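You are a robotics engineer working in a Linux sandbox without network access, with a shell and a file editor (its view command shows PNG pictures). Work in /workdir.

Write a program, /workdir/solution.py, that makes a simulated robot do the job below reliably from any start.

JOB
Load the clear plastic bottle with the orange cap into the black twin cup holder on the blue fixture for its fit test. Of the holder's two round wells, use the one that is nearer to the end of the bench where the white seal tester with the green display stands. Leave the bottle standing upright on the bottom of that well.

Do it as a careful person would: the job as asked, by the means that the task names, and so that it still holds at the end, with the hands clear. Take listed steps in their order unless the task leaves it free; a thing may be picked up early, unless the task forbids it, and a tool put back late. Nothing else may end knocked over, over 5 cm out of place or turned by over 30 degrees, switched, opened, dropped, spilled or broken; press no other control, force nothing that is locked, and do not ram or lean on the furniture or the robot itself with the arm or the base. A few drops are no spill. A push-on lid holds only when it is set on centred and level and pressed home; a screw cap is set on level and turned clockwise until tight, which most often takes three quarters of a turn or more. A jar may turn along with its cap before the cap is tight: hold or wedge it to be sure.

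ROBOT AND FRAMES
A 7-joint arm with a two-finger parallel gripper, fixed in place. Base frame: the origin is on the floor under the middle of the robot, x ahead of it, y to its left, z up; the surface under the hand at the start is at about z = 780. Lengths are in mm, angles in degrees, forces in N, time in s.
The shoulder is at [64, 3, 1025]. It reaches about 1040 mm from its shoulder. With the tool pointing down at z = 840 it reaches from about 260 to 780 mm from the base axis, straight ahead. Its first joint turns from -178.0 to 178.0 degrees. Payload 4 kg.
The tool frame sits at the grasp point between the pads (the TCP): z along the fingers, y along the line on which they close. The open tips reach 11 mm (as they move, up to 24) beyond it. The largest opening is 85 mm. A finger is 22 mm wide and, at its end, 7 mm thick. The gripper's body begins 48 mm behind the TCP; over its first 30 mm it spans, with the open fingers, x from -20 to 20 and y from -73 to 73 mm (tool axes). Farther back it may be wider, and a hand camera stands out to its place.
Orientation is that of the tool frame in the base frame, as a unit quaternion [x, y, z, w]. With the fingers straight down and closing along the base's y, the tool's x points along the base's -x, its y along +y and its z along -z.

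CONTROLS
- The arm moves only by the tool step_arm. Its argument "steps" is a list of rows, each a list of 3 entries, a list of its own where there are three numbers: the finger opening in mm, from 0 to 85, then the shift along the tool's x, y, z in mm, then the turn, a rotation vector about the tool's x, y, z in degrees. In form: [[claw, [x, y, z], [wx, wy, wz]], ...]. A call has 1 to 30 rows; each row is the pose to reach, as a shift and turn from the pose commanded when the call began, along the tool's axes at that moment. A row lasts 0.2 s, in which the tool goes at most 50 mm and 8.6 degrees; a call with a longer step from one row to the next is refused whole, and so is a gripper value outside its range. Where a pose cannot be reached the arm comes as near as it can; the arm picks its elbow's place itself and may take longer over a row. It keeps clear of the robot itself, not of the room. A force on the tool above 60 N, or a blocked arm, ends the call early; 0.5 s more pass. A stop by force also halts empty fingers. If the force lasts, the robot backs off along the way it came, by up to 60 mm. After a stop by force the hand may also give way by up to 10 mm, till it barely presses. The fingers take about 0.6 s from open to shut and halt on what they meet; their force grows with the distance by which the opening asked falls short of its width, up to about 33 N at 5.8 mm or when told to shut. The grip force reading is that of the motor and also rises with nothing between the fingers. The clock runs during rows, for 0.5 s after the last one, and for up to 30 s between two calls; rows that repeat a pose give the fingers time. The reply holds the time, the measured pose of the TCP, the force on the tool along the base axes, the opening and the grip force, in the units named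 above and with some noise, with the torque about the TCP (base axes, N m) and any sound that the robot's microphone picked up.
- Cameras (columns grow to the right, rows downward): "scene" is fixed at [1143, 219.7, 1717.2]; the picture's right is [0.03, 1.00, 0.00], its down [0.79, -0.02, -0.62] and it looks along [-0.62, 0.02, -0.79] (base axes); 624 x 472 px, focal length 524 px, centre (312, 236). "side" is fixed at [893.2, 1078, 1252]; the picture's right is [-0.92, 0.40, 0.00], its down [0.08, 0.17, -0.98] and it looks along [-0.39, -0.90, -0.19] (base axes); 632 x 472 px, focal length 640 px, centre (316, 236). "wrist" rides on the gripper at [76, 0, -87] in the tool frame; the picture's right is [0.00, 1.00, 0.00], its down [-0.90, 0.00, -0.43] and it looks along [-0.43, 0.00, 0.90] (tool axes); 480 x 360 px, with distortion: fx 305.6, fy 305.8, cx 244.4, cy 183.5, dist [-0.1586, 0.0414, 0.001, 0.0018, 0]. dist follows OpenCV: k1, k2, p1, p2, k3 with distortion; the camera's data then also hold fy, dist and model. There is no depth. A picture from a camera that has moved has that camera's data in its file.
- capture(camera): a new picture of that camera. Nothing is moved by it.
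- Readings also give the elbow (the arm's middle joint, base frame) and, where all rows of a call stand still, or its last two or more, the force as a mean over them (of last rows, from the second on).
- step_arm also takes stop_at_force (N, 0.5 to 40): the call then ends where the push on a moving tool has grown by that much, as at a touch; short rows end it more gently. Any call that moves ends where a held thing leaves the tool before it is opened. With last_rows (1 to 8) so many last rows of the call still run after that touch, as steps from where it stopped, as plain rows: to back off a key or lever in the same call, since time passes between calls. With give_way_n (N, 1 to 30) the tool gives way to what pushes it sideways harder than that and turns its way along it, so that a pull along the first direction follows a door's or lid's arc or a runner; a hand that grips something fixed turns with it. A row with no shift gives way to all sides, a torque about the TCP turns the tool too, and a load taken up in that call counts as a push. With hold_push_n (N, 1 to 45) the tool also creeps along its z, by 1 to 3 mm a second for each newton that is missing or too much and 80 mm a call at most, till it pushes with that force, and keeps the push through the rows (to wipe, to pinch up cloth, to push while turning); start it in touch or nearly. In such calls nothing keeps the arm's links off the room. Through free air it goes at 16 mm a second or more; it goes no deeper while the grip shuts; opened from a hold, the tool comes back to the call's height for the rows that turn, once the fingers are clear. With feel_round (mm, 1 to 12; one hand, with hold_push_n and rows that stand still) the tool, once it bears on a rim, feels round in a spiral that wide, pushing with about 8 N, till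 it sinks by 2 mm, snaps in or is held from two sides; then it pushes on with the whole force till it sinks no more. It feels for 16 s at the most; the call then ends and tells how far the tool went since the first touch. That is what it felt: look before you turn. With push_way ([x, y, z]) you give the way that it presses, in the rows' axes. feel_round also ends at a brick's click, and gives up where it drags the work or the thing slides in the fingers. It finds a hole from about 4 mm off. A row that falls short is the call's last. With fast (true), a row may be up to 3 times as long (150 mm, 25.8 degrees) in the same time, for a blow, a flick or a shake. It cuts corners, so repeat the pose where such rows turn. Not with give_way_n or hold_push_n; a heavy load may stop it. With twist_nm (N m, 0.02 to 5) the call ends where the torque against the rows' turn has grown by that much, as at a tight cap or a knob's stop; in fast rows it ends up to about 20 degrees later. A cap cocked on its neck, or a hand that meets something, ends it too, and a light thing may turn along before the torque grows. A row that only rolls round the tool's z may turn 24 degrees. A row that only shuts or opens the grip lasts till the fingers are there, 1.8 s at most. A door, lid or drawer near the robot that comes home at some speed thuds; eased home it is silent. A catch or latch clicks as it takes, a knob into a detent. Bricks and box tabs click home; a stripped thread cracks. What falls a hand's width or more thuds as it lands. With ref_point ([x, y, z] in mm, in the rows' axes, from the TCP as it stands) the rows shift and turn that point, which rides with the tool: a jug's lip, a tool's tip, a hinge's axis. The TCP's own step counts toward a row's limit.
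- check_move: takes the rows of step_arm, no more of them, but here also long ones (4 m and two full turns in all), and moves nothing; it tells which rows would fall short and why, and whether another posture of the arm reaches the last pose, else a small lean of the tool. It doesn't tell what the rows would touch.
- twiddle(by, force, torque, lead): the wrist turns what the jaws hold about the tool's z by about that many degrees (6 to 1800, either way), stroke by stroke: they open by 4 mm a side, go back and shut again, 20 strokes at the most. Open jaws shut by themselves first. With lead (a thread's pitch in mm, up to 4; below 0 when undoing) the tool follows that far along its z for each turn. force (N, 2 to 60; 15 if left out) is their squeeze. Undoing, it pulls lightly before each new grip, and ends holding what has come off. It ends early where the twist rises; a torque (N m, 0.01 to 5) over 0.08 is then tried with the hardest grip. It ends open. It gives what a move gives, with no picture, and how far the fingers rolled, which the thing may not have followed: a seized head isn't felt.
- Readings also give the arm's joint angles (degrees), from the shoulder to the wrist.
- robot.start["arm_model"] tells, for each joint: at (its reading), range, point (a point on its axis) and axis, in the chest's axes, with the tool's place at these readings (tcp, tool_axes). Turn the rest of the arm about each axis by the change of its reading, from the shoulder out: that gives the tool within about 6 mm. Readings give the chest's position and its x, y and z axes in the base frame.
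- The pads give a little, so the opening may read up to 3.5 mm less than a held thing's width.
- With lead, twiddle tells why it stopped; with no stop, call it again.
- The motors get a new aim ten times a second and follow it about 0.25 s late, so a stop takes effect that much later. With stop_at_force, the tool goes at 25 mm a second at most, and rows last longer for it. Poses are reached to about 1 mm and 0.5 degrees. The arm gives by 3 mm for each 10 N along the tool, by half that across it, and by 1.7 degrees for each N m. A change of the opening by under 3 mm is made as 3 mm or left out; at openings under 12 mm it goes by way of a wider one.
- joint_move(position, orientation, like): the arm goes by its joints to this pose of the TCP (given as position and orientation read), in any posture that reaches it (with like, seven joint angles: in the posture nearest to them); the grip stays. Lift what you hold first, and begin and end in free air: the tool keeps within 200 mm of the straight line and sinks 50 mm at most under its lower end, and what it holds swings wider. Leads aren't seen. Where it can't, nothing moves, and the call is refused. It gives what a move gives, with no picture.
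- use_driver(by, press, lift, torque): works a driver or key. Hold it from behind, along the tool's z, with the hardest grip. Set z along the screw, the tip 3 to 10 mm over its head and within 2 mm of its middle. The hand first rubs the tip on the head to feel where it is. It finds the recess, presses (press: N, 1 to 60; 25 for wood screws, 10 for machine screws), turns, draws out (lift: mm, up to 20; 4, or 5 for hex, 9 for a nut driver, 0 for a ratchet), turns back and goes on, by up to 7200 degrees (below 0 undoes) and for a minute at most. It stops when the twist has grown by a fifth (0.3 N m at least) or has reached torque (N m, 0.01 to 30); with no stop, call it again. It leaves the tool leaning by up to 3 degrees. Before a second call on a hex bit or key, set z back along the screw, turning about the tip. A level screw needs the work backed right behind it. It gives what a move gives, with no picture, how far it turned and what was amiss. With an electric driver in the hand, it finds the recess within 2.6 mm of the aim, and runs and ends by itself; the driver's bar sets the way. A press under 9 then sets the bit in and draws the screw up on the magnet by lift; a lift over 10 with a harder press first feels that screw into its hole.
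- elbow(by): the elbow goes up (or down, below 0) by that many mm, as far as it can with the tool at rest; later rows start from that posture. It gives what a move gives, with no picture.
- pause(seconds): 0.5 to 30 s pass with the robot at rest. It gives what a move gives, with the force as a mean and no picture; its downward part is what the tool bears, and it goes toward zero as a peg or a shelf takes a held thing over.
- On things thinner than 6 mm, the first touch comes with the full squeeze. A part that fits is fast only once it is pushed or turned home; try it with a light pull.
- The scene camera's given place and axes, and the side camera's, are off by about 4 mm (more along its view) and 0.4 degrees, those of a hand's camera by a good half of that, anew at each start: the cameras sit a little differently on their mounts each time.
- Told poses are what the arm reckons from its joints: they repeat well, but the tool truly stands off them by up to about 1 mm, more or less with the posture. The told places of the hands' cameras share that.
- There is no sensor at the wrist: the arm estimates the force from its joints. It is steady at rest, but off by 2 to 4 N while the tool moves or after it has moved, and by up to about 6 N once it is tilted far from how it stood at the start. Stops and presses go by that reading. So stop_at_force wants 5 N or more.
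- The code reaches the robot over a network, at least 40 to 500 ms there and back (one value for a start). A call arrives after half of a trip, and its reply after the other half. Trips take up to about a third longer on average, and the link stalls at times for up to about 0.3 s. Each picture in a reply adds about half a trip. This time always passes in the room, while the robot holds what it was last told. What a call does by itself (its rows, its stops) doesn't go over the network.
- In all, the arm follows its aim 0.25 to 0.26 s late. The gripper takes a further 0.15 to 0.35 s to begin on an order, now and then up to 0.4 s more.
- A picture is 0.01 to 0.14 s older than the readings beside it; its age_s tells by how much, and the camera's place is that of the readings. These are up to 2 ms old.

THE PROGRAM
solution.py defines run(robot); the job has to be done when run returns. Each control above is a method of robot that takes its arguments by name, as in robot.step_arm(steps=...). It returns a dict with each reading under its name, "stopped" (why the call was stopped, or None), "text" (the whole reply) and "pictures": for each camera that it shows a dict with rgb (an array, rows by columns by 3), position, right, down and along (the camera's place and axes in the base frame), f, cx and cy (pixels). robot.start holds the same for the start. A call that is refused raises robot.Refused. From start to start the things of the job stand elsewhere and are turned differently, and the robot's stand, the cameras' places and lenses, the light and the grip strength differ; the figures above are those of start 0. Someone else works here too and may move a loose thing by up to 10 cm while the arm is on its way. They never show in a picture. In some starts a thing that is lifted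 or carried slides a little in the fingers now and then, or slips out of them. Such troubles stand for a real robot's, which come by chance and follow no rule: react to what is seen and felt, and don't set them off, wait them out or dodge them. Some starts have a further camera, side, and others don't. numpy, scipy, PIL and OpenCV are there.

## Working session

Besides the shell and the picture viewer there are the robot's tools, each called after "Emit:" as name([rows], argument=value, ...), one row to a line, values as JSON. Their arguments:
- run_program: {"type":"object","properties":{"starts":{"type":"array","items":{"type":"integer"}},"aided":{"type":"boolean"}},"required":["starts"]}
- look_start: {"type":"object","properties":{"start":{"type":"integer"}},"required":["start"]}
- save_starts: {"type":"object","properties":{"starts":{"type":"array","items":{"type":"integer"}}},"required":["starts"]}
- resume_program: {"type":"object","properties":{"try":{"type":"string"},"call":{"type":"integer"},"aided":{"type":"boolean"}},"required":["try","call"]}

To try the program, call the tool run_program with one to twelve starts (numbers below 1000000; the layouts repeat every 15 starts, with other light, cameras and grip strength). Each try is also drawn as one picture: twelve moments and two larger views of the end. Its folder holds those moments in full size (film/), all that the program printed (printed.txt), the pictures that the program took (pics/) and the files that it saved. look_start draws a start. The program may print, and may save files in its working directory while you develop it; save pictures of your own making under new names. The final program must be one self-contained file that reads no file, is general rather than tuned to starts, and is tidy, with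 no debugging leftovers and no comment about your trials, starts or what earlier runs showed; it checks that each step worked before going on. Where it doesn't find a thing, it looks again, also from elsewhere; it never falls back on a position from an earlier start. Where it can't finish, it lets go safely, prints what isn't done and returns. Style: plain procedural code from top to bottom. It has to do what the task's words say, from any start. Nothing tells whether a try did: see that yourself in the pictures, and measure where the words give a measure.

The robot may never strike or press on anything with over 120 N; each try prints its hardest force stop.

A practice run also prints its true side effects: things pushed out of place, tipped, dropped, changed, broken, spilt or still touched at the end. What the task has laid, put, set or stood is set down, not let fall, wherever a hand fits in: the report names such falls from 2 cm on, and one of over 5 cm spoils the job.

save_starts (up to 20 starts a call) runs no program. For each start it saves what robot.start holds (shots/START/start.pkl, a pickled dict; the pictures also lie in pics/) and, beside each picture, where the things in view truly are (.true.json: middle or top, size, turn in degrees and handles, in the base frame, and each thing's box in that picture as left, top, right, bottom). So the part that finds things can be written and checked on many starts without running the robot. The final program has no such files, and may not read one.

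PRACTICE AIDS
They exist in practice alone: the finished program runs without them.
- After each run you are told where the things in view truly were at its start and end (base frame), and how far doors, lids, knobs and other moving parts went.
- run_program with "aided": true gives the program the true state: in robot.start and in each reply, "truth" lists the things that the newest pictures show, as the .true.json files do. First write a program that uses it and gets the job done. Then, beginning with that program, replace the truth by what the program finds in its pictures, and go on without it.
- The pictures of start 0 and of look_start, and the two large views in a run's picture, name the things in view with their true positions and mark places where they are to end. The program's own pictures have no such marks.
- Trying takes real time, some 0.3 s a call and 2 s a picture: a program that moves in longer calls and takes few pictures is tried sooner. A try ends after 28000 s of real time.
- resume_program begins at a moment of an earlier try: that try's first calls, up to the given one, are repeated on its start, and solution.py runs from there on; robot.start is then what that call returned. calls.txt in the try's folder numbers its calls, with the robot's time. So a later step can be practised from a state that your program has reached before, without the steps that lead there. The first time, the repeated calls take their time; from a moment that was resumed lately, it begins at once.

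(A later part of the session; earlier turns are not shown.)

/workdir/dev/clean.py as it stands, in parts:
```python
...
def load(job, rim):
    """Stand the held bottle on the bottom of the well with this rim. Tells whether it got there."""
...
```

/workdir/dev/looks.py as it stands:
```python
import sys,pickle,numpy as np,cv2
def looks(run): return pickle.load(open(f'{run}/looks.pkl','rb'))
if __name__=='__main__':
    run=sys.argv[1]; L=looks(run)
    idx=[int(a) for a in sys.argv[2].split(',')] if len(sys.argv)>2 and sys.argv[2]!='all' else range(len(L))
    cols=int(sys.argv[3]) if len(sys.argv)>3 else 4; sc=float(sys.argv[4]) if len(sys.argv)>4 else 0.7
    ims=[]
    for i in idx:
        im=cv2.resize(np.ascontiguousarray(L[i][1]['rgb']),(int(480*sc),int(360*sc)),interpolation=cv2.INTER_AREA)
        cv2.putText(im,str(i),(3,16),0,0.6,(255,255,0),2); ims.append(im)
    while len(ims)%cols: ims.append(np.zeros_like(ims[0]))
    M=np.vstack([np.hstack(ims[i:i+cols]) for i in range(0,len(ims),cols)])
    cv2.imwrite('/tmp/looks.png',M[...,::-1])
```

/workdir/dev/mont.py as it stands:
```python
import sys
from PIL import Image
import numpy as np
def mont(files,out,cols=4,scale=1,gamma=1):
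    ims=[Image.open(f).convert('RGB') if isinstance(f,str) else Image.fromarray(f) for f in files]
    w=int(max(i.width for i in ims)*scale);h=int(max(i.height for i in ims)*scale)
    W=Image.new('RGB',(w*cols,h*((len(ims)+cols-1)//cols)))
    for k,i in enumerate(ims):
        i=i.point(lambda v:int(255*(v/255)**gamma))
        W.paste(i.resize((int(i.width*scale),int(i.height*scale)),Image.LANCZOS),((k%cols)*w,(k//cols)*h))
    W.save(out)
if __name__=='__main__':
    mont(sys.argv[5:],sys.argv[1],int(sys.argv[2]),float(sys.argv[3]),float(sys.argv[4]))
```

Emit:
run_program(starts=[0,1,2,4,8,11], aided=true)

```text
start 0: the program ran to its end; ended at 146 s after 87 calls; force stops 0; side effects: bottle tipped; bottle was dropped, not set down; picture: runs/010_start0/film.png
truly, at the start (base frame, mm): plastic bottle middle [456.0, 544.0, 875.0], turned -162.0 degrees; front cup well top [820.0, 112.0, 936.0], turned -129.0 degrees; clamp lever middle [624.0, 55.0, 954.0], turned to 0.0 degrees (shut 0.0, open 75.0); front hold-down finger middle [696.0, 30.0, 1019.0], turned to 0.0 degrees (shut 0.0, open 80.0); black star knob middle [669.0, 73.0, 960.0], turned to 0.0 degrees (shut 0.0, open 270.0); brass thumb screw middle [636.0, 47.0, 921.0], turned to 0.0 degrees (shut 0.0, open 360.0); front probe tip middle [725.0, 96.0, 1004.0], slid to 3.2 (shut 0.0, open 4.0)
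truly, at the end (base frame, mm): plastic bottle middle [615.0, 314.0, 818.0], turned -132.0 degrees; front cup well top [820.0, 112.0, 936.0], turned -129.0 degrees; front probe tip middle [725.0, 96.0, 1004.0], slid to 3.2 (shut 0.0, open 4.0); front hold-down finger middle [696.0, 30.0, 1019.0], turned to 0.0 degrees (shut 0.0, open 80.0); black star knob middle [669.0, 73.0, 960.0], turned to 0.0 degrees (shut 0.0, open 270.0); clamp lever middle [624.0, 55.0, 954.0], turned to 0.0 degrees (shut 0.0, open 75.0); left probe tip middle [814.0, 179.0, 1008.0], slid to 3.0 (shut 0.0, open 4.0); brass thumb screw middle [636.0, 47.0, 921.0], turned to 0.0 degrees (shut 0.0, open 360.0); twin cup holder middle [815.0, 57.0, 969.0], turned -129.0 degrees; rear hold-down finger middle [900.0, 12.0, 1020.0], turned to -0.0 degrees (shut 0.0, open 80.0); bottle cap middle [682.0, 255.0, 821.0], turned -132.0 degrees; rear steel lock screw middle [905.0, -44.0, 964.0], turned to 0.0 degrees (shut 0.0, open 180.0)
truly, parts that move: clamp lever turns from 0 (shut) to 75 (open) degrees: 0 at the start, 0 to 0 on the way, 0 at the end; front hold-down finger turns from 0 (shut) to 80 (open) degrees: 0 at the start, 0 to 0 on the way, 0 at the end; black star knob turns from 0 (shut) to 270 (open) degrees: 0 at the start, 0 to 0 on the way, 0 at the end; brass thumb screw turns from 0 (shut) to 360 (open) degrees: 0 at the start, 0 to 0 on the way, 0 at the end; front probe tip slides from 0 (shut) to 4 (open) mm: 3.2 at the start, 3.2 to 3.2 on the way, 3.2 at the end; left probe tip slides from 0 (shut) to 4 (open) mm: 3 at the start, 3 to 3 on the way, 3 at the end; rear hold-down finger turns from 0 (shut) to 80 (open) degrees: -0 at the start, -0 to -0 on the way, -0 at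 the end; rear steel lock screw turns from 0 (shut) to 180 (open) degrees: 0 at the start, 0 to 0 on the way, 0 at the end
HARNESS dropped at share 0.19 tilt [-17.   9.]
Not done: the bottle is not known to stand in its well, because the bottle could not be seated in ten attempts.

start 1: the program ran to its end; ended at 148 s after 74 calls; force stops 0; side effects: none; picture: runs/010_start1/film.png
truly, at the start (base frame, mm): plastic bottle middle [372.0, 236.0, 875.0], turned -8.0 degrees; front cup well top [820.0, 62.0, 936.0], turned -129.0 degrees; clamp lever middle [624.0, 5.0, 954.0], turned to 0.0 degrees (shut 0.0, open 75.0); front hold-down finger middle [696.0, -20.0, 1019.0], turned to 0.0 degrees (shut 0.0, open 80.0); brass thumb screw middle [636.0, -3.0, 921.0], turned to 0.0 degrees (shut 0.0, open 360.0); black star knob middle [669.0, 23.0, 960.0], turned to 0.0 degrees (shut 0.0, open 270.0); bottle cap middle [372.0, 236.0, 965.0], turned -8.0 degrees
truly, at the end (base frame, mm): plastic bottle middle [819.0, 62.0, 1032.0], turned -105.0 degrees; front cup well top [820.0, 62.0, 936.0], turned -129.0 degrees; bottle cap middle [819.0, 62.0, 1121.0], turned -105.0 degrees; front hold-down finger middle [696.0, -20.0, 1019.0], turned to 0.0 degrees (shut 0.0, open 80.0); front probe tip middle [725.0, 46.0, 1004.0], slid to 3.4 (shut 0.0, open 4.0); twin cup holder middle [815.0, 7.0, 969.0], turned -129.0 degrees; left probe tip middle [814.0, 129.0, 1008.0], slid to 2.9 (shut 0.0, open 4.0); black star knob middle [669.0, 23.0, 960.0], turned to 0.0 degrees (shut 0.0, open 270.0); rear hold-down finger middle [900.0, -38.0, 1020.0], turned to -0.0 degrees (shut 0.0, open 80.0); clamp lever middle [624.0, 5.0, 954.0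], turned to 0.0 degrees (shut 0.0, open 75.0); rear steel lock screw middle [905.0, -94.0, 964.0], turned to 0.0 degrees (shut 0.0, open 180.0)
truly, parts that move: clamp lever turns from 0 (shut) to 75 (open) degrees: 0 at the start, 0 to 0 on the way, 0 at the end; front hold-down finger turns from 0 (shut) to 80 (open) degrees: 0 at the start, 0 to 0 on the way, 0 at the end; brass thumb screw turns from 0 (shut) to 360 (open) degrees: 0 at the start, 0 to 0 on the way, 0 at the end; black star knob turns from 0 (shut) to 270 (open) degrees: 0 at the start, 0 to 0 on the way, 0 at the end; front probe tip slides from 0 (shut) to 4 (open) mm: 3.2 at the start, 3.2 to 3.4 on the way, 3.4 at the end; left probe tip slides from 0 (shut) to 4 (open) mm: 3 at the start, 2.9 to 3 on the way, 2.9 at the end; rear hold-down finger turns from 0 (shut) to 80 (open) degrees: -0 at the start, -0 to -0 on the way, -0 at the end; rear steel lock screw turns from 0 (shut) to 180 (open) degrees: 0 at the start, 0 to 0 on the way, 0 at the end
HARNESS dropped at share 0.08 tilt [6. 3.]
Done: the bottle stands upright on the bottom of the well nearer to the seal tester.

start 2: the program ran to its end; ended at 115 s after 87 calls; force stops 0; side effects: bottle tipped; bottle was dropped, not set down; picture: runs/010_start2/film.png
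truly, at the start (base frame, mm): plastic bottle middle [329.0, 333.0, 875.0], turned 24.0 degrees; front cup well top [820.0, 112.0, 936.0], turned -129.0 degrees; clamp lever middle [624.0, 55.0, 954.0], turned to 0.0 degrees (shut 0.0, open 75.0); front hold-down finger middle [696.0, 30.0, 1019.0], turned to 0.0 degrees (shut 0.0, open 80.0); brass thumb screw middle [636.0, 47.0, 921.0], turned to 0.0 degrees (shut 0.0, open 360.0); black star knob middle [669.0, 73.0, 960.0], turned to 0.0 degrees (shut 0.0, open 270.0)
truly, at the end (base frame, mm): plastic bottle middle [341.0, 400.0, 816.0], turned 28.0 degrees; front cup well top [820.0, 112.0, 936.0], turned -129.0 degrees; bottle cap middle [299.0, 479.0, 818.0], turned 28.0 degrees
truly, parts that move: clamp lever turns from 0 (shut) to 75 (open) degrees: 0 at the start, 0 to 0 on the way, 0 at the end; front hold-down finger turns from 0 (shut) to 80 (open) degrees: 0 at the start, 0 to 0 on the way, 0 at the end; brass thumb screw turns from 0 (shut) to 360 (open) degrees: 0 at the start, 0 to 0 on the way, 0 at the end; black star knob turns from 0 (shut) to 270 (open) degrees: 0 at the start, 0 to 0 on the way, 0 at the end; front probe tip slides from 0 (shut) to 4 (open) mm: 3.2 at the start, 3.2 to 3.2 on the way, 3.2 at the end; left probe tip slides from 0 (shut) to 4 (open) mm: 3 at the start, 3 to 3 on the way, 3 at the end; rear hold-down finger turns from 0 (shut) to 80 (open) degrees: -0 at the start, -0 to -0 on the way, -0 at the end; rear steel lock screw turns from 0 (shut) to 180 (open) degrees: 0 at the start, 0 to 0 on the way, 0 at the end
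HARNESS dropped at share 0.05 tilt [2. 1.]
Not done: the bottle is not known to stand in its well, because the bottle could not be seated in ten attempts.

start 4: the program ran to its end; ended at 83 s after 47 calls; force stops 0; side effects: bottle tipped; bottle was dropped, not set down; picture: runs/010_start4/film.png
truly, at the start (base frame, mm): plastic bottle middle [395.0, 123.0, 875.0], turned -26.0 degrees; bottle cap middle [395.0, 123.0, 965.0], turned -26.0 degrees
truly, at the end (base frame, mm): plastic bottle middle [213.0, 388.0, 36.0], turned -166.0 degrees; front hold-down finger middle [696.0, -20.0, 1019.0], turned to 0.0 degrees (shut 0.0, open 80.0); clamp lever middle [624.0, 5.0, 954.0], turned to 0.0 degrees (shut 0.0, open 75.0); black star knob middle [669.0, 23.0, 960.0], turned to 0.0 degrees (shut 0.0, open 270.0); front probe tip middle [725.0, 46.0, 1004.0], slid to 3.2 (shut 0.0, open 4.0); twin cup holder middle [815.0, 7.0, 969.0], turned -129.0 degrees; rear hold-down finger middle [900.0, -38.0, 1020.0], turned to -0.0 degrees (shut 0.0, open 80.0)
truly, parts that move: front hold-down finger turns from 0 (shut) to 80 (open) degrees: 0 at the start, 0 to 0 on the way, 0 at the end; clamp lever turns from 0 (shut) to 75 (open) degrees: 0 at the start, 0 to 0 on the way, 0 at the end; front probe tip slides from 0 (shut) to 4 (open) mm: 3.2 at the start, 3.2 to 3.2 on the way, 3.2 at the end; black star knob turns from 0 (shut) to 270 (open) degrees: 0 at the start, 0 to 0 on the way, 0 at the end; left probe tip slides from 0 (shut) to 4 (open) mm: 3 at the start, 3 to 3 on the way, 3 at the end; rear hold-down finger turns from 0 (shut) to 80 (open) degrees: -0 at the start, -0 to -0 on the way, -0 at the end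; rear steel lock screw turns from 0 (shut) to 180 (open) degrees: 0 at the start, 0 to 0 on the way, 0 at the end; front finger sleeve slides from 0 (shut) to 1 (open) mm: 0.1 at the start, 0.1 to 0.1 on the way, 0.1 at the end
HARNESS dropped at share 0.35 tilt [ -0. -12.]
Not done: the bottle is not known to stand in its well, because the bottle was not found within reach.

start 8: the program ran to its end; ended at 57 s after 30 calls; force stops 0; side effects: bottle tipped; bottle was dropped, not set down; picture: runs/010_start8/film.png
truly, at the start (base frame, mm): plastic bottle middle [294.0, 350.0, 875.0], turned 77.0 degrees; front cup well top [820.0, 62.0, 936.0], turned -129.0 degrees; clamp lever middle [624.0, 5.0, 954.0], turned to 0.0 degrees (shut 0.0, open 75.0); front hold-down finger middle [696.0, -20.0, 1019.0], turned to 0.0 degrees (shut 0.0, open 80.0); brass thumb screw middle [636.0, -3.0, 921.0], turned to 0.0 degrees (shut 0.0, open 360.0); black star knob middle [669.0, 23.0, 960.0], turned to 0.0 degrees (shut 0.0, open 270.0); front probe tip middle [725.0, 46.0, 1004.0], slid to 3.2 (shut 0.0, open 4.0); bottle cap middle [294.0, 350.0, 965.0], turned 77.0 degrees
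truly, at the end (base frame, mm): plastic bottle middle [496.0, 342.0, 816.0], turned 113.0 degrees; front cup well top [820.0, 62.0, 936.0], turned -129.0 degrees; front probe tip middle [725.0, 46.0, 1004.0], slid to 3.2 (shut 0.0, open 4.0); left probe tip middle [814.0, 129.0, 1008.0], slid to 3.0 (shut 0.0, open 4.0); black star knob middle [669.0, 23.0, 960.0], turned to 0.0 degrees (shut 0.0, open 270.0); bottle cap middle [578.0, 378.0, 818.0], turned 113.0 degrees; clamp lever middle [624.0, 5.0, 954.0], turned to 0.0 degrees (shut 0.0, open 75.0); front hold-down finger middle [696.0, -20.0, 1019.0], turned to 0.0 degrees (shut 0.0, open 80.0); twin cup holder middle [815.0, 7.0, 969.0], turned -129.0 degrees
truly, parts that move: clamp lever turns from 0 (shut) to 75 (open) degrees: 0 at the start, 0 to 0 on the way, 0 at the end; front hold-down finger turns from 0 (shut) to 80 (open) degrees: 0 at the start, 0 to 0 on the way, 0 at the end; brass thumb screw turns from 0 (shut) to 360 (open) degrees: 0 at the start, 0 to 0 on the way, 0 at the end; black star knob turns from 0 (shut) to 270 (open) degrees: 0 at the start, 0 to 0 on the way, 0 at the end; front probe tip slides from 0 (shut) to 4 (open) mm: 3.2 at the start, 3.2 to 3.2 on the way, 3.2 at the end; left probe tip slides from 0 (shut) to 4 (open) mm: 3 at the start, 3 to 3 on the way, 3 at the end; rear hold-down finger turns from 0 (shut) to 80 (open) degrees: -0 at the start, -0 to -0 on the way, -0 at the end; rear steel lock screw turns from 0 (shut) to 180 (open) degrees: 0 at the start, 0 to 0 on the way, 0 at the end
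HARNESS dropped at share 0.15 tilt [  2. -20.]
Not done: the bottle is not known to stand in its well, because the hand cannot get at the bottle's cap.

start 11: the program ran to its end; ended at 56 s after 30 calls; force stops 0; side effects: bottle tipped; bottle is still touched; bottle was dropped, not set down; picture: runs/010_start11/film.png
truly, at the start (base frame, mm): plastic bottle middle [363.0, 424.0, 875.0], turned -124.0 degrees; front cup well top [820.0, 62.0, 936.0], turned -129.0 degrees; clamp lever middle [624.0, 5.0, 954.0], turned to 0.0 degrees (shut 0.0, open 75.0); black star knob middle [669.0, 23.0, 960.0], turned to 0.0 degrees (shut 0.0, open 270.0); bottle cap middle [363.0, 424.0, 965.0], turned -124.0 degrees; brass thumb screw middle [636.0, -3.0, 921.0], turned to 0.0 degrees (shut 0.0, open 360.0); front hold-down finger middle [696.0, -20.0, 1019.0], turned to 0.0 degrees (shut 0.0, open 80.0); front probe tip middle [725.0, 46.0, 1004.0], slid to 3.2 (shut 0.0, open 4.0)
truly, at the end (base frame, mm): plastic bottle middle [57.0, 205.0, 775.0], turned -6.0 degrees; front cup well top [820.0, 62.0, 936.0], turned -129.0 degrees; bottle cap middle [48.0, 115.0, 776.0], turned -6.0 degrees
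truly, parts that move: clamp lever turns from 0 (shut) to 75 (open) degrees: 0 at the start, 0 to 0 on the way, 0 at the end; black star knob turns from 0 (shut) to 270 (open) degrees: 0 at the start, 0 to 0 on the way, 0 at the end; brass thumb screw turns from 0 (shut) to 360 (open) degrees: 0 at the start, 0 to 0 on the way, 0 at the end; front hold-down finger turns from 0 (shut) to 80 (open) degrees: 0 at the start, 0 to 0 on the way, 0 at the end; front probe tip slides from 0 (shut) to 4 (open) mm: 3.2 at the start, 3.2 to 3.2 on the way, 3.2 at the end; left probe tip slides from 0 (shut) to 4 (open) mm: 3 at the start, 3 to 3 on the way, 3 at the end; rear hold-down finger turns from 0 (shut) to 80 (open) degrees: -0 at the start, -0 to -0 on the way, -0 at the end; rear steel lock screw turns from 0 (shut) to 180 (open) degrees: 0 at the start, 0 to 0 on the way, 0 at the end
HARNESS dropped at share 0.42 tilt [-16.  -8.]
Not done: the bottle is not known to stand in its well, because the hand cannot get at the bottle's cap.
```

```bash
cd /workdir && for s in 0 2 8 1; do echo == $s; sed -n '/^DROP/,$p' runs/010_start$s/trace.txt | grep -v "fit_cap" | sed 's/ w[0-9.]* F\[[^]]*\]//; s/plastic bottle/b/; s/bottle cap/c/' | cut -c1-210 | head -$([ $s = 1 ] && echo 62 || echo 26); done
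```

```text
== 0
DROP 0.18654820528822857 [-17.47734906   9.4348786 ]
load([820.1, 111.6, 1016.2]) -> False
set_grip(85.00) -> None @50.4 [563.4, 416.6, 1164.4] q[33, 28, 15, 62, -43, 70, 57]  
 look wrist #8 [('b', [615.0, 314.0, 818.0]), ('c', [682.0, 255.0, 821.0])]
 look scene #9 [('b', [615.0, 314.0, 818.0]), ('c', [682.0, 255.0, 821.0])]
 likely_caps(pic) -> ()
 likely_caps(pic) -> ([663.1, 254.9, 816.7])
  travel([582.9, 220.5, 1150.9],[0.53, 0.22, -0.82]) -> True @55.7 [583.0, 220.4, 1150.7] q[23, 11, 1, 86, -1, 49, 1]  
  look wrist #10 [('b', [615.0, 314.0, 818.0]), ('c', [682.0, 255.0, 821.0])]
  glide([585.2, 290.0, 1136.2],[0.53, 0.22, -0.82]) -> True @58.4 [584.8, 290.6, 1135.6] q[32, 15, 1, 82, 7, 48, -12]  
  look wrist #11 [('b', [615.0, 314.0, 818.0]), ('c', [682.0, 255.0, 821.0])]
  glide([639.7, 161.1, 1136.2],[0.53, 0.22, -0.82]) -> True @61.3 [640.8, 160.6, 1136.3] q[11, 16, -1, 82, -8, 48, 15]  
  look wrist #12 [('b', [615.0, 314.0, 818.0]), ('c', [682.0, 255.0, 821.0])]
  fit_fallen() -> ([677.8, 256.2, 838.8],[0.74, -0.67, 0.1],1.41)
 inspect([663.1, 254.9, 816.7]) -> ([677.8, 256.2, 838.8],[0.74, -0.67, 0.1])
find_bottle() -> ([677.8, 256.2, 838.8],[0.74, -0.67, 0.1])
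 grip_axes([677.8, 256.2, 838.8],[0.74, -0.67, 0.1]) -> [-0.2, 0.38, -0.9]
 travel([677.8, 256.2, 958.8],[-0.2, 0.38, -0.9]) -> False @61.3 [640.8, 160.6, 1136.3] q[11, 16, -1, 82, -8, 48, 15]  
take_hold([677.8, 256.2, 838.8],[0.74, -0.67, 0.1]) -> False
set_grip(85.00) -> None @64.1 [640.5, 160.8, 1136.5] q[12, 16, -1, 82, -8, 48, 15]  
  travel([601.0, 223.9, 1149.1],[0.53, 0.22, -0.82]) -> True @65.9 [600.8, 224.3, 1150.2] q[22, 13, 0, 82, 0, 50, 0]  
  look wrist #13 [('b', [615.0, 314.0, 818.0]), ('c', [682.0, 255.0, 821.0])]
  glide([584.0, 290.8, 1136.2],[0.53, 0.22, -0.82]) -> True @68.3 [584.5, 290.5, 1134.6] q[31, 15, 0, 82, 7, 48, -12]  
  look wrist #14 [('b', [615.0, 314.0, 818.0]), ('c', [682.0, 255.0, 821.0])]
  glide([637.7, 161.5, 1136.2],[0.53, 0.22, -0.82]) -> True @71.3 [637.1, 161.4, 1136.0] q[11, 15, -2, 82, -7, 48, 13]  
  look wrist #15 [('b', [615.0, 314.0, 818.0]), ('c', [682.0, 255.0, 821.0])]
== 2
DROP 0.05079421888367921 [1.87113136 0.58543433]
load([819.2, 111.6, 1015.6]) -> False
set_grip(85.00) -> None @45.0 [408.8, 297.8, 1164.3] q[0, 22, -8, 88, -56, 91, 113]  
 look wrist #8 [('b', [341.0, 400.0, 816.0]), ('c', [299.0, 479.0, 818.0])]
 look scene #9 [('b', [341.0, 400.0, 816.0]), ('c', [299.0, 479.0, 818.0])]
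 likely_caps(pic) -> ([295.8, 483.8, 816.1])
  travel([258.3, 405.2, 1150.1],[0.25, 0.52, -0.82]) -> True @52.1 [258.5, 405.1, 1150.1] q[60, -5, -3, 102, -1, 48, 1]  
  look wrist #10 [('b', [341.0, 400.0, 816.0]), ('c', [299.0, 479.0, 818.0])]
  glide([204.0, 439.5, 1135.6],[0.25, 0.52, -0.82]) -> True @53.9 [203.6, 439.9, 1135.8] q[64, -3, -12, 103, 9, 46, -16]  
  look wrist #11 [('b', [341.0, 400.0, 816.0]), ('c', [299.0, 479.0, 818.0])]
  glide([329.9, 378.1, 1135.6],[0.25, 0.52, -0.82]) -> True @56.1 [331.1, 377.8, 1134.7] q[53, -2, 5, 103, -13, 46, 22]  
  look wrist #12 [('b', [341.0, 400.0, 816.0]), ('c', [299.0, 479.0, 818.0])]
  fit_fallen() -> ([299.1, 475.0, 820.6],[-0.48, 0.88, 0.0],1.57)
 inspect([295.8, 483.8, 816.1]) -> ([299.1, 475.0, 820.6],[-0.48, 0.88, 0.0])
find_bottle() -> ([299.1, 475.0, 820.6],[-0.48, 0.88, 0.0])
 grip_axes([299.1, 475.0, 820.6],[-0.48, 0.88, 0.0]) -> [0.24, -0.44, -0.87]
 travel([299.1, 475.0, 940.6],[0.24, -0.44, -0.87]) -> False @56.1 [331.1, 377.8, 1134.7] q[53, -2, 5, 103, -13, 46, 22]  
take_hold([299.1, 475.0, 820.6],[-0.48, 0.88, 0.0]) -> False
set_grip(85.00) -> None @57.7 [330.3, 378.0, 1135.1] q[53, -3, 5, 103, -13, 46, 22]  
  travel([260.9, 397.6, 1149.7],[0.26, 0.51, -0.82]) -> True @59.5 [261.0, 397.6, 1150.3] q[57, -6, -6, 103, -1, 48, 1]  
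  look wrist #13 [('b', [341.0, 400.0, 816.0]), ('c', [299.0, 479.0, 818.0])]
  glide([203.4, 440.6, 1135.6],[0.26, 0.51, -0.82]) -> True @61.2 [202.8, 441.0, 1134.9] q[61, -2, -16, 102, 10, 46, -18]  
  look wrist #14 [('b', [341.0, 400.0, 816.0]), ('c', [299.0, 479.0, 818.0])]
  glide([328.5, 377.7, 1135.6],[0.26, 0.51, -0.82]) -> True @63.4 [329.2, 377.1, 1134.9] q[50, -3, 2, 103, -13, 46, 21]  
  look wrist #15 [('b', [341.0, 400.0, 816.0]), ('c', [299.0, 479.0, 818.0])]
  fit_fallen() -> ([297.7, 471.7, 844.0],[-0.47, 0.86, 0.21],1.41)
== 8
DROP 0.14756738931672492 [  1.63631083 -20.47962821]
load([819.9, 62.8, 1014.9]) -> False
set_grip(85.00) -> None @45.1 [423.1, 279.5, 1163.8] q[1, 17, -4, 89, -52, 87, 131]  
 look wrist #8 [('b', [496.0, 342.0, 816.0]), ('c', [578.0, 378.0, 818.0])]
 look scene #9 [('b', [496.0, 342.0, 816.0]), ('c', [578.0, 378.0, 818.0])]
 likely_caps(pic) -> ([578.1, 380.1, 815.4])
  travel([507.2, 328.1, 1149.2],[0.46, 0.34, -0.82]) -> True @53.0 [507.8, 328.1, 1148.9] q[39, 9, 3, 88, -1, 48, 1]  
  look wrist #10 [('b', [496.0, 342.0, 816.0]), ('c', [578.0, 378.0, 818.0])]
  glide([475.0, 391.1, 1134.9],[0.46, 0.34, -0.82]) -> True @54.8 [473.8, 391.0, 1135.5] q[47, 11, 1, 88, 7, 46, -14]  
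  look wrist #11 [('b', [496.0, 342.0, 816.0]), ('c', [578.0, 378.0, 818.0])]
  glide([557.8, 278.2, 1134.9],[0.46, 0.34, -0.82]) -> True @57.1 [558.9, 278.4, 1134.9] q[28, 12, 2, 87, -9, 47, 15]  
  look wrist #12 [('b', [496.0, 342.0, 816.0]), ('c', [578.0, 378.0, 818.0])]
  fit_fallen() -> ([575.1, 378.5, 820.9],[0.91, 0.41, 0.0],1.64)
 inspect([578.1, 380.1, 815.4]) -> ([575.1, 378.5, 820.9],[0.91, 0.41, 0.0])
find_bottle() -> ([575.1, 378.5, 820.9],[0.91, 0.41, 0.0])
 grip_axes([575.1, 378.5, 820.9],[0.91, 0.41, 0.0]) -> None
== 1
DROP 0.07522811634984498 [6.2741074  3.39105606]
load([820.7, 62.1, 1016.4]) -> False
set_grip(85.00) -> None @47.4 [462.2, 201.1, 1165.7] q[-17, 24, -9, 90, -58, 94, 115]  
 look wrist #8 [('b', [388.0, 306.0, 816.0]), ('c', [341.0, 382.0, 818.0])]
 look scene #9 [('b', [388.0, 306.0, 816.0]), ('c', [341.0, 382.0, 818.0])]
 likely_caps(pic) -> ([337.8, 389.4, 816.9])
  travel([287.6, 318.1, 1151.3],[0.33, 0.47, -0.82]) -> True @54.8 [287.6, 317.9, 1151.8] q[52, -14, -1, 109, -1, 50, 1]  
  look wrist #10 [('b', [388.0, 306.0, 816.0]), ('c', [341.0, 382.0, 818.0])]
  glide([242.0, 361.7, 1136.4],[0.33, 0.47, -0.82]) -> True @56.7 [241.8, 362.2, 1136.2] q[52, -11, -14, 109, 6, 47, -15]  
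  look wrist #11 [('b', [388.0, 306.0, 816.0]), ('c', [341.0, 382.0, 818.0])]
  glide([356.0, 280.4, 1136.4],[0.33, 0.47, -0.82]) -> True @59.2 [356.6, 280.5, 1135.5] q[50, -11, 12, 110, -10, 48, 22]  
  look wrist #12 [('b', [388.0, 306.0, 816.0]), ('c', [341.0, 382.0, 818.0])]
  fit_fallen() -> ([342.7, 381.3, 822.5],[-0.52, 0.85, 0.0],1.45)
 inspect([337.8, 389.4, 816.9]) -> ([342.7, 381.3, 822.5],[-0.52, 0.85, 0.0])
find_bottle() -> ([342.7, 381.3, 822.5],[-0.52, 0.85, 0.0])
 grip_axes([342.7, 381.3, 822.5],[-0.52, 0.85, 0.0]) -> [0.26, -0.43, -0.87]
  glide([342.7, 381.3, 942.5],[0.26, -0.43, -0.87]) -> True @66.4 [343.0, 380.4, 942.2] q[68, 40, -1, 76, 24, 84, 46]  
 travel([342.7, 381.3, 942.5],[0.26, -0.43, -0.87]) -> True @66.4 [343.0, 380.4, 942.2] q[68, 40, -1, 76, 24, 84, 46]  
 glide([342.7, 381.3, 942.5],[0.26, -0.43, -0.87],100) -> True @67.5 [342.6, 381.1, 943.4] q[68, 40, -1, 76, 24, 84, 46]  
  look wrist #13 [('b', [388.0, 306.0, 816.0]), ('c', [341.0, 382.0, 818.0])]
 measure_cap([342.7, 381.3, 822.5],[-0.52, 0.85, 0.0],130) -> [338.6, 384.4, 821.7]
 glide([326.9, 403.6, 882.7],[0.26, -0.43, -0.87],100) -> True @69.7 [326.7, 404.1, 881.5] q[70, 46, -2, 76, 24, 79, 41]  
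  look wrist #14 [('b', [388.0, 306.0, 816.0]), ('c', [341.0, 382.0, 818.0])]
 measure_cap([338.6, 384.4, 821.7],[-0.52, 0.85, 0.0],130) -> [340.2, 382.0, 817.6]
 glide([339.7, 382.9, 817.6],[0.26, -0.43, -0.87],100) -> True @73.5 [339.8, 382.1, 818.4] q[68, 50, -1, 83, 26, 69, 38]  
  look wrist #15 [('b', [388.0, 306.0, 816.0]), ('c', [341.0, 382.0, 818.0])]
 measure_cap([340.2, 382.0, 817.6],[-0.52, 0.85, 0.0],130) -> [340.7, 381.6, 817.8]
 set_grip(0.00) -> None @76.3 [339.5, 382.5, 818.8] q[68, 49, -1, 83, 26, 69, 38]  
take_hold([342.7, 381.3, 822.5],[-0.52, 0.85, 0.0]) -> True
 glide([339.5, 382.5, 1121.4],[0.26, -0.43, -0.87]) -> True @79.6 [338.4, 382.5, 1121.1] q[67, 34, -3, 52, 26, 111, 57]  
 glide([266.4, 282.4, 1285.4],[0.26, -0.43, -0.87]) -> False @83.4 [291.0, 320.0, 1227.2] q[103, 33, 73, 52, -1, 117, 88]  
 grip_axes([266.4, 282.4, 1285.4],[0.0, 0.0, 1.0],()) -> [0.09, 0.86, -0.5]
  glide([291.0, 320.0, 1265.4],[0.27, -0.42, -0.87]) -> False @84.3 [291.1, 320.0, 1231.0] q[103, 33, 73, 51, -1, 118, 88]  
  glide([266.4, 282.4, 1285.4],[0.09, 0.86, -0.5]) -> False @87.2 [286.7, 314.4, 1238.9] q[108, 30, 90, 56, -16, 116, 89]  
 travel([266.4, 282.4, 1285.4],[0.09, 0.86, -0.5]) -> False @87.2 [286.7, 314.4, 1238.9] q[108, 30, 90, 56, -16, 116, 89]  
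turn_upright() -> False
 grip_axes([372.1, 238.3, 964.4],[0.0, 0.0, 1.0],(290)) -> [-0.11, 0.86, -0.5]
  glide([286.7, 314.4, 1265.4],[0.21, -0.22, -0.95]) -> False @88.5 [286.8, 314.0, 1251.2] q[105, 28, 83, 52, -13, 118, 85]  
  glide([372.3, 237.3, 1266.8],[-0.11, 0.86, -0.5],130.00) -> False @89.9 [290.3, 310.5, 1251.3] q[106, 28, 88, 54, -17, 116, 87]  
   glide([290.3, 310.5, 1265.4],[0.18, -0.16, -0.97]) -> True @91.2 [290.9, 310.4, 1265.7] q[94, 19, 55, 49, -2, 118, 73]  
  travel([372.3, 237.3, 1266.8],[-0.11, 0.86, -0.5]) -> True @96.8 [373.0, 237.2, 1267.1] q[-1, 5, 4, 89, -59, 99, 100]  
    look wrist #16 [('b', [373.0, 240.0, 1176.0]), ('c', [373.0, 239.0, 1266.0])]
   measure_cap([372.9, 238.2, 1265.7],[0.0, 0.0, 1.0],35) -> [372.8, 239.4, 1264.5]
  check_hold() -> True inhand [-1.1, 0.0, 3.3]
 carry_over([372.1, 238.3, 780.4],[-0.11, 0.86, -0.5]) -> True
 glide([372.4, 236.1, 997.1],[-0.11, 0.86, -0.5],100) -> True @101.0 [372.4, 236.0, 996.5] q[-6, 24, -2, 122, -63, 71, 144]  
  glide([372.4, 236.1, 974.1],[-0.11, 0.86, -0.5],25) -> True @102.9 [372.6, 237.1, 974.1] q[-7, 27, -2, 123, -64, 70, 148]  
  glide([372.4, 236.1, 959.1],[-0.11, 0.86, -0.5],8) -> False @105.4 [372.6, 236.3, 966.5] q[-7, 28, -2, 123, -64, 69, 149] stopped in row 9: the force on the tool changed by as much as was asked; the commanded
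    look wrist #17 [('b', [372.0, 239.0, 876.0]), ('c', [372.0, 238.0, 965.0])]
   measure_cap([372.3, 238.5, 963.9],[0.0, 0.0, 1.0],35) -> [372.7, 238.2, 964.5]
  check_hold() -> True inhand [-0.8, 0.0, 2.6]
 lower_onto([372.1, 238.3, 780.4],[-0.11, 0.86, -0.5]) -> True
 set_grip(85.00) -> None @107.7 [372.6, 236.3, 966.5] q[-7, 28, -2, 123, -64, 69, 149]  
 glide([380.3, 176.1, 1031.4],[-0.11, 0.86, -0.5],70) -> True @110.0 [379.6, 175.9, 1031.8] q[-14, 21, 1, 116, -55, 82, 141]  
put_back() -> None
  grip_axes([372.4, 238.2, 964.5],[0.0, 0.0, 1.0]) -> [-0.11, 0.86, -0.5]
   glide([379.6, 175.9, 1136.4],[-0.11, 0.86, -0.5]) -> True @112.2 [379.5, 175.7, 1136.1] q[-14, 12, 1, 106, -54, 93, 125]  
  travel([395.5, 61.8, 1168.9],[-0.11, 0.86, -0.5]) -> True @114.0 [395.5, 61.0, 1169.0] q[-29, 17, 0, 92, -47, 109, 127]  
  look wrist #18 [('b', [372.0, 240.0, 875.0]), ('c', [372.0, 240.0, 965.0])]
 inspect([372.4, 238.2, 964.5]) -> ([372.6, 242.2, 964.4],[0.0, 0.0, 1.0])
find_bottle() -> ([372.6, 242.2, 964.4],[0.0, 0.0, 1.0])
 grip_axes([372.6, 242.2, 964.4],[0.0, 0.0, 1.0]) -> [-0.12, 0.86, -0.5]
```

```bash
cd /workdir && python3 - <<'E'
import sys; sys.path.insert(0,'dev')
from looks import looks
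from mont import mont
import numpy as np
ims=[]
for s,idx in ((0,(10,11)),(2,(14,15)),(8,(10,12)),(1,(13,15))):
    L=looks(f'runs/010_start{s}')
    ims+=[L[i][1]['rgb'] for i in idx]
mont(ims,'/tmp/looks.png',4,0.7)
import pickle
st=pickle.load(open('shots/0/start.pkl','rb')); print(st['arm_model']['range'])
E
```

```text
[[-175.0, 175.0], [-126.0, 126.0], [-175.0, 175.0], [2.0, 145.0], [-175.0, 175.0], [-117.0, 117.0], [-175.0, 175.0]]
```

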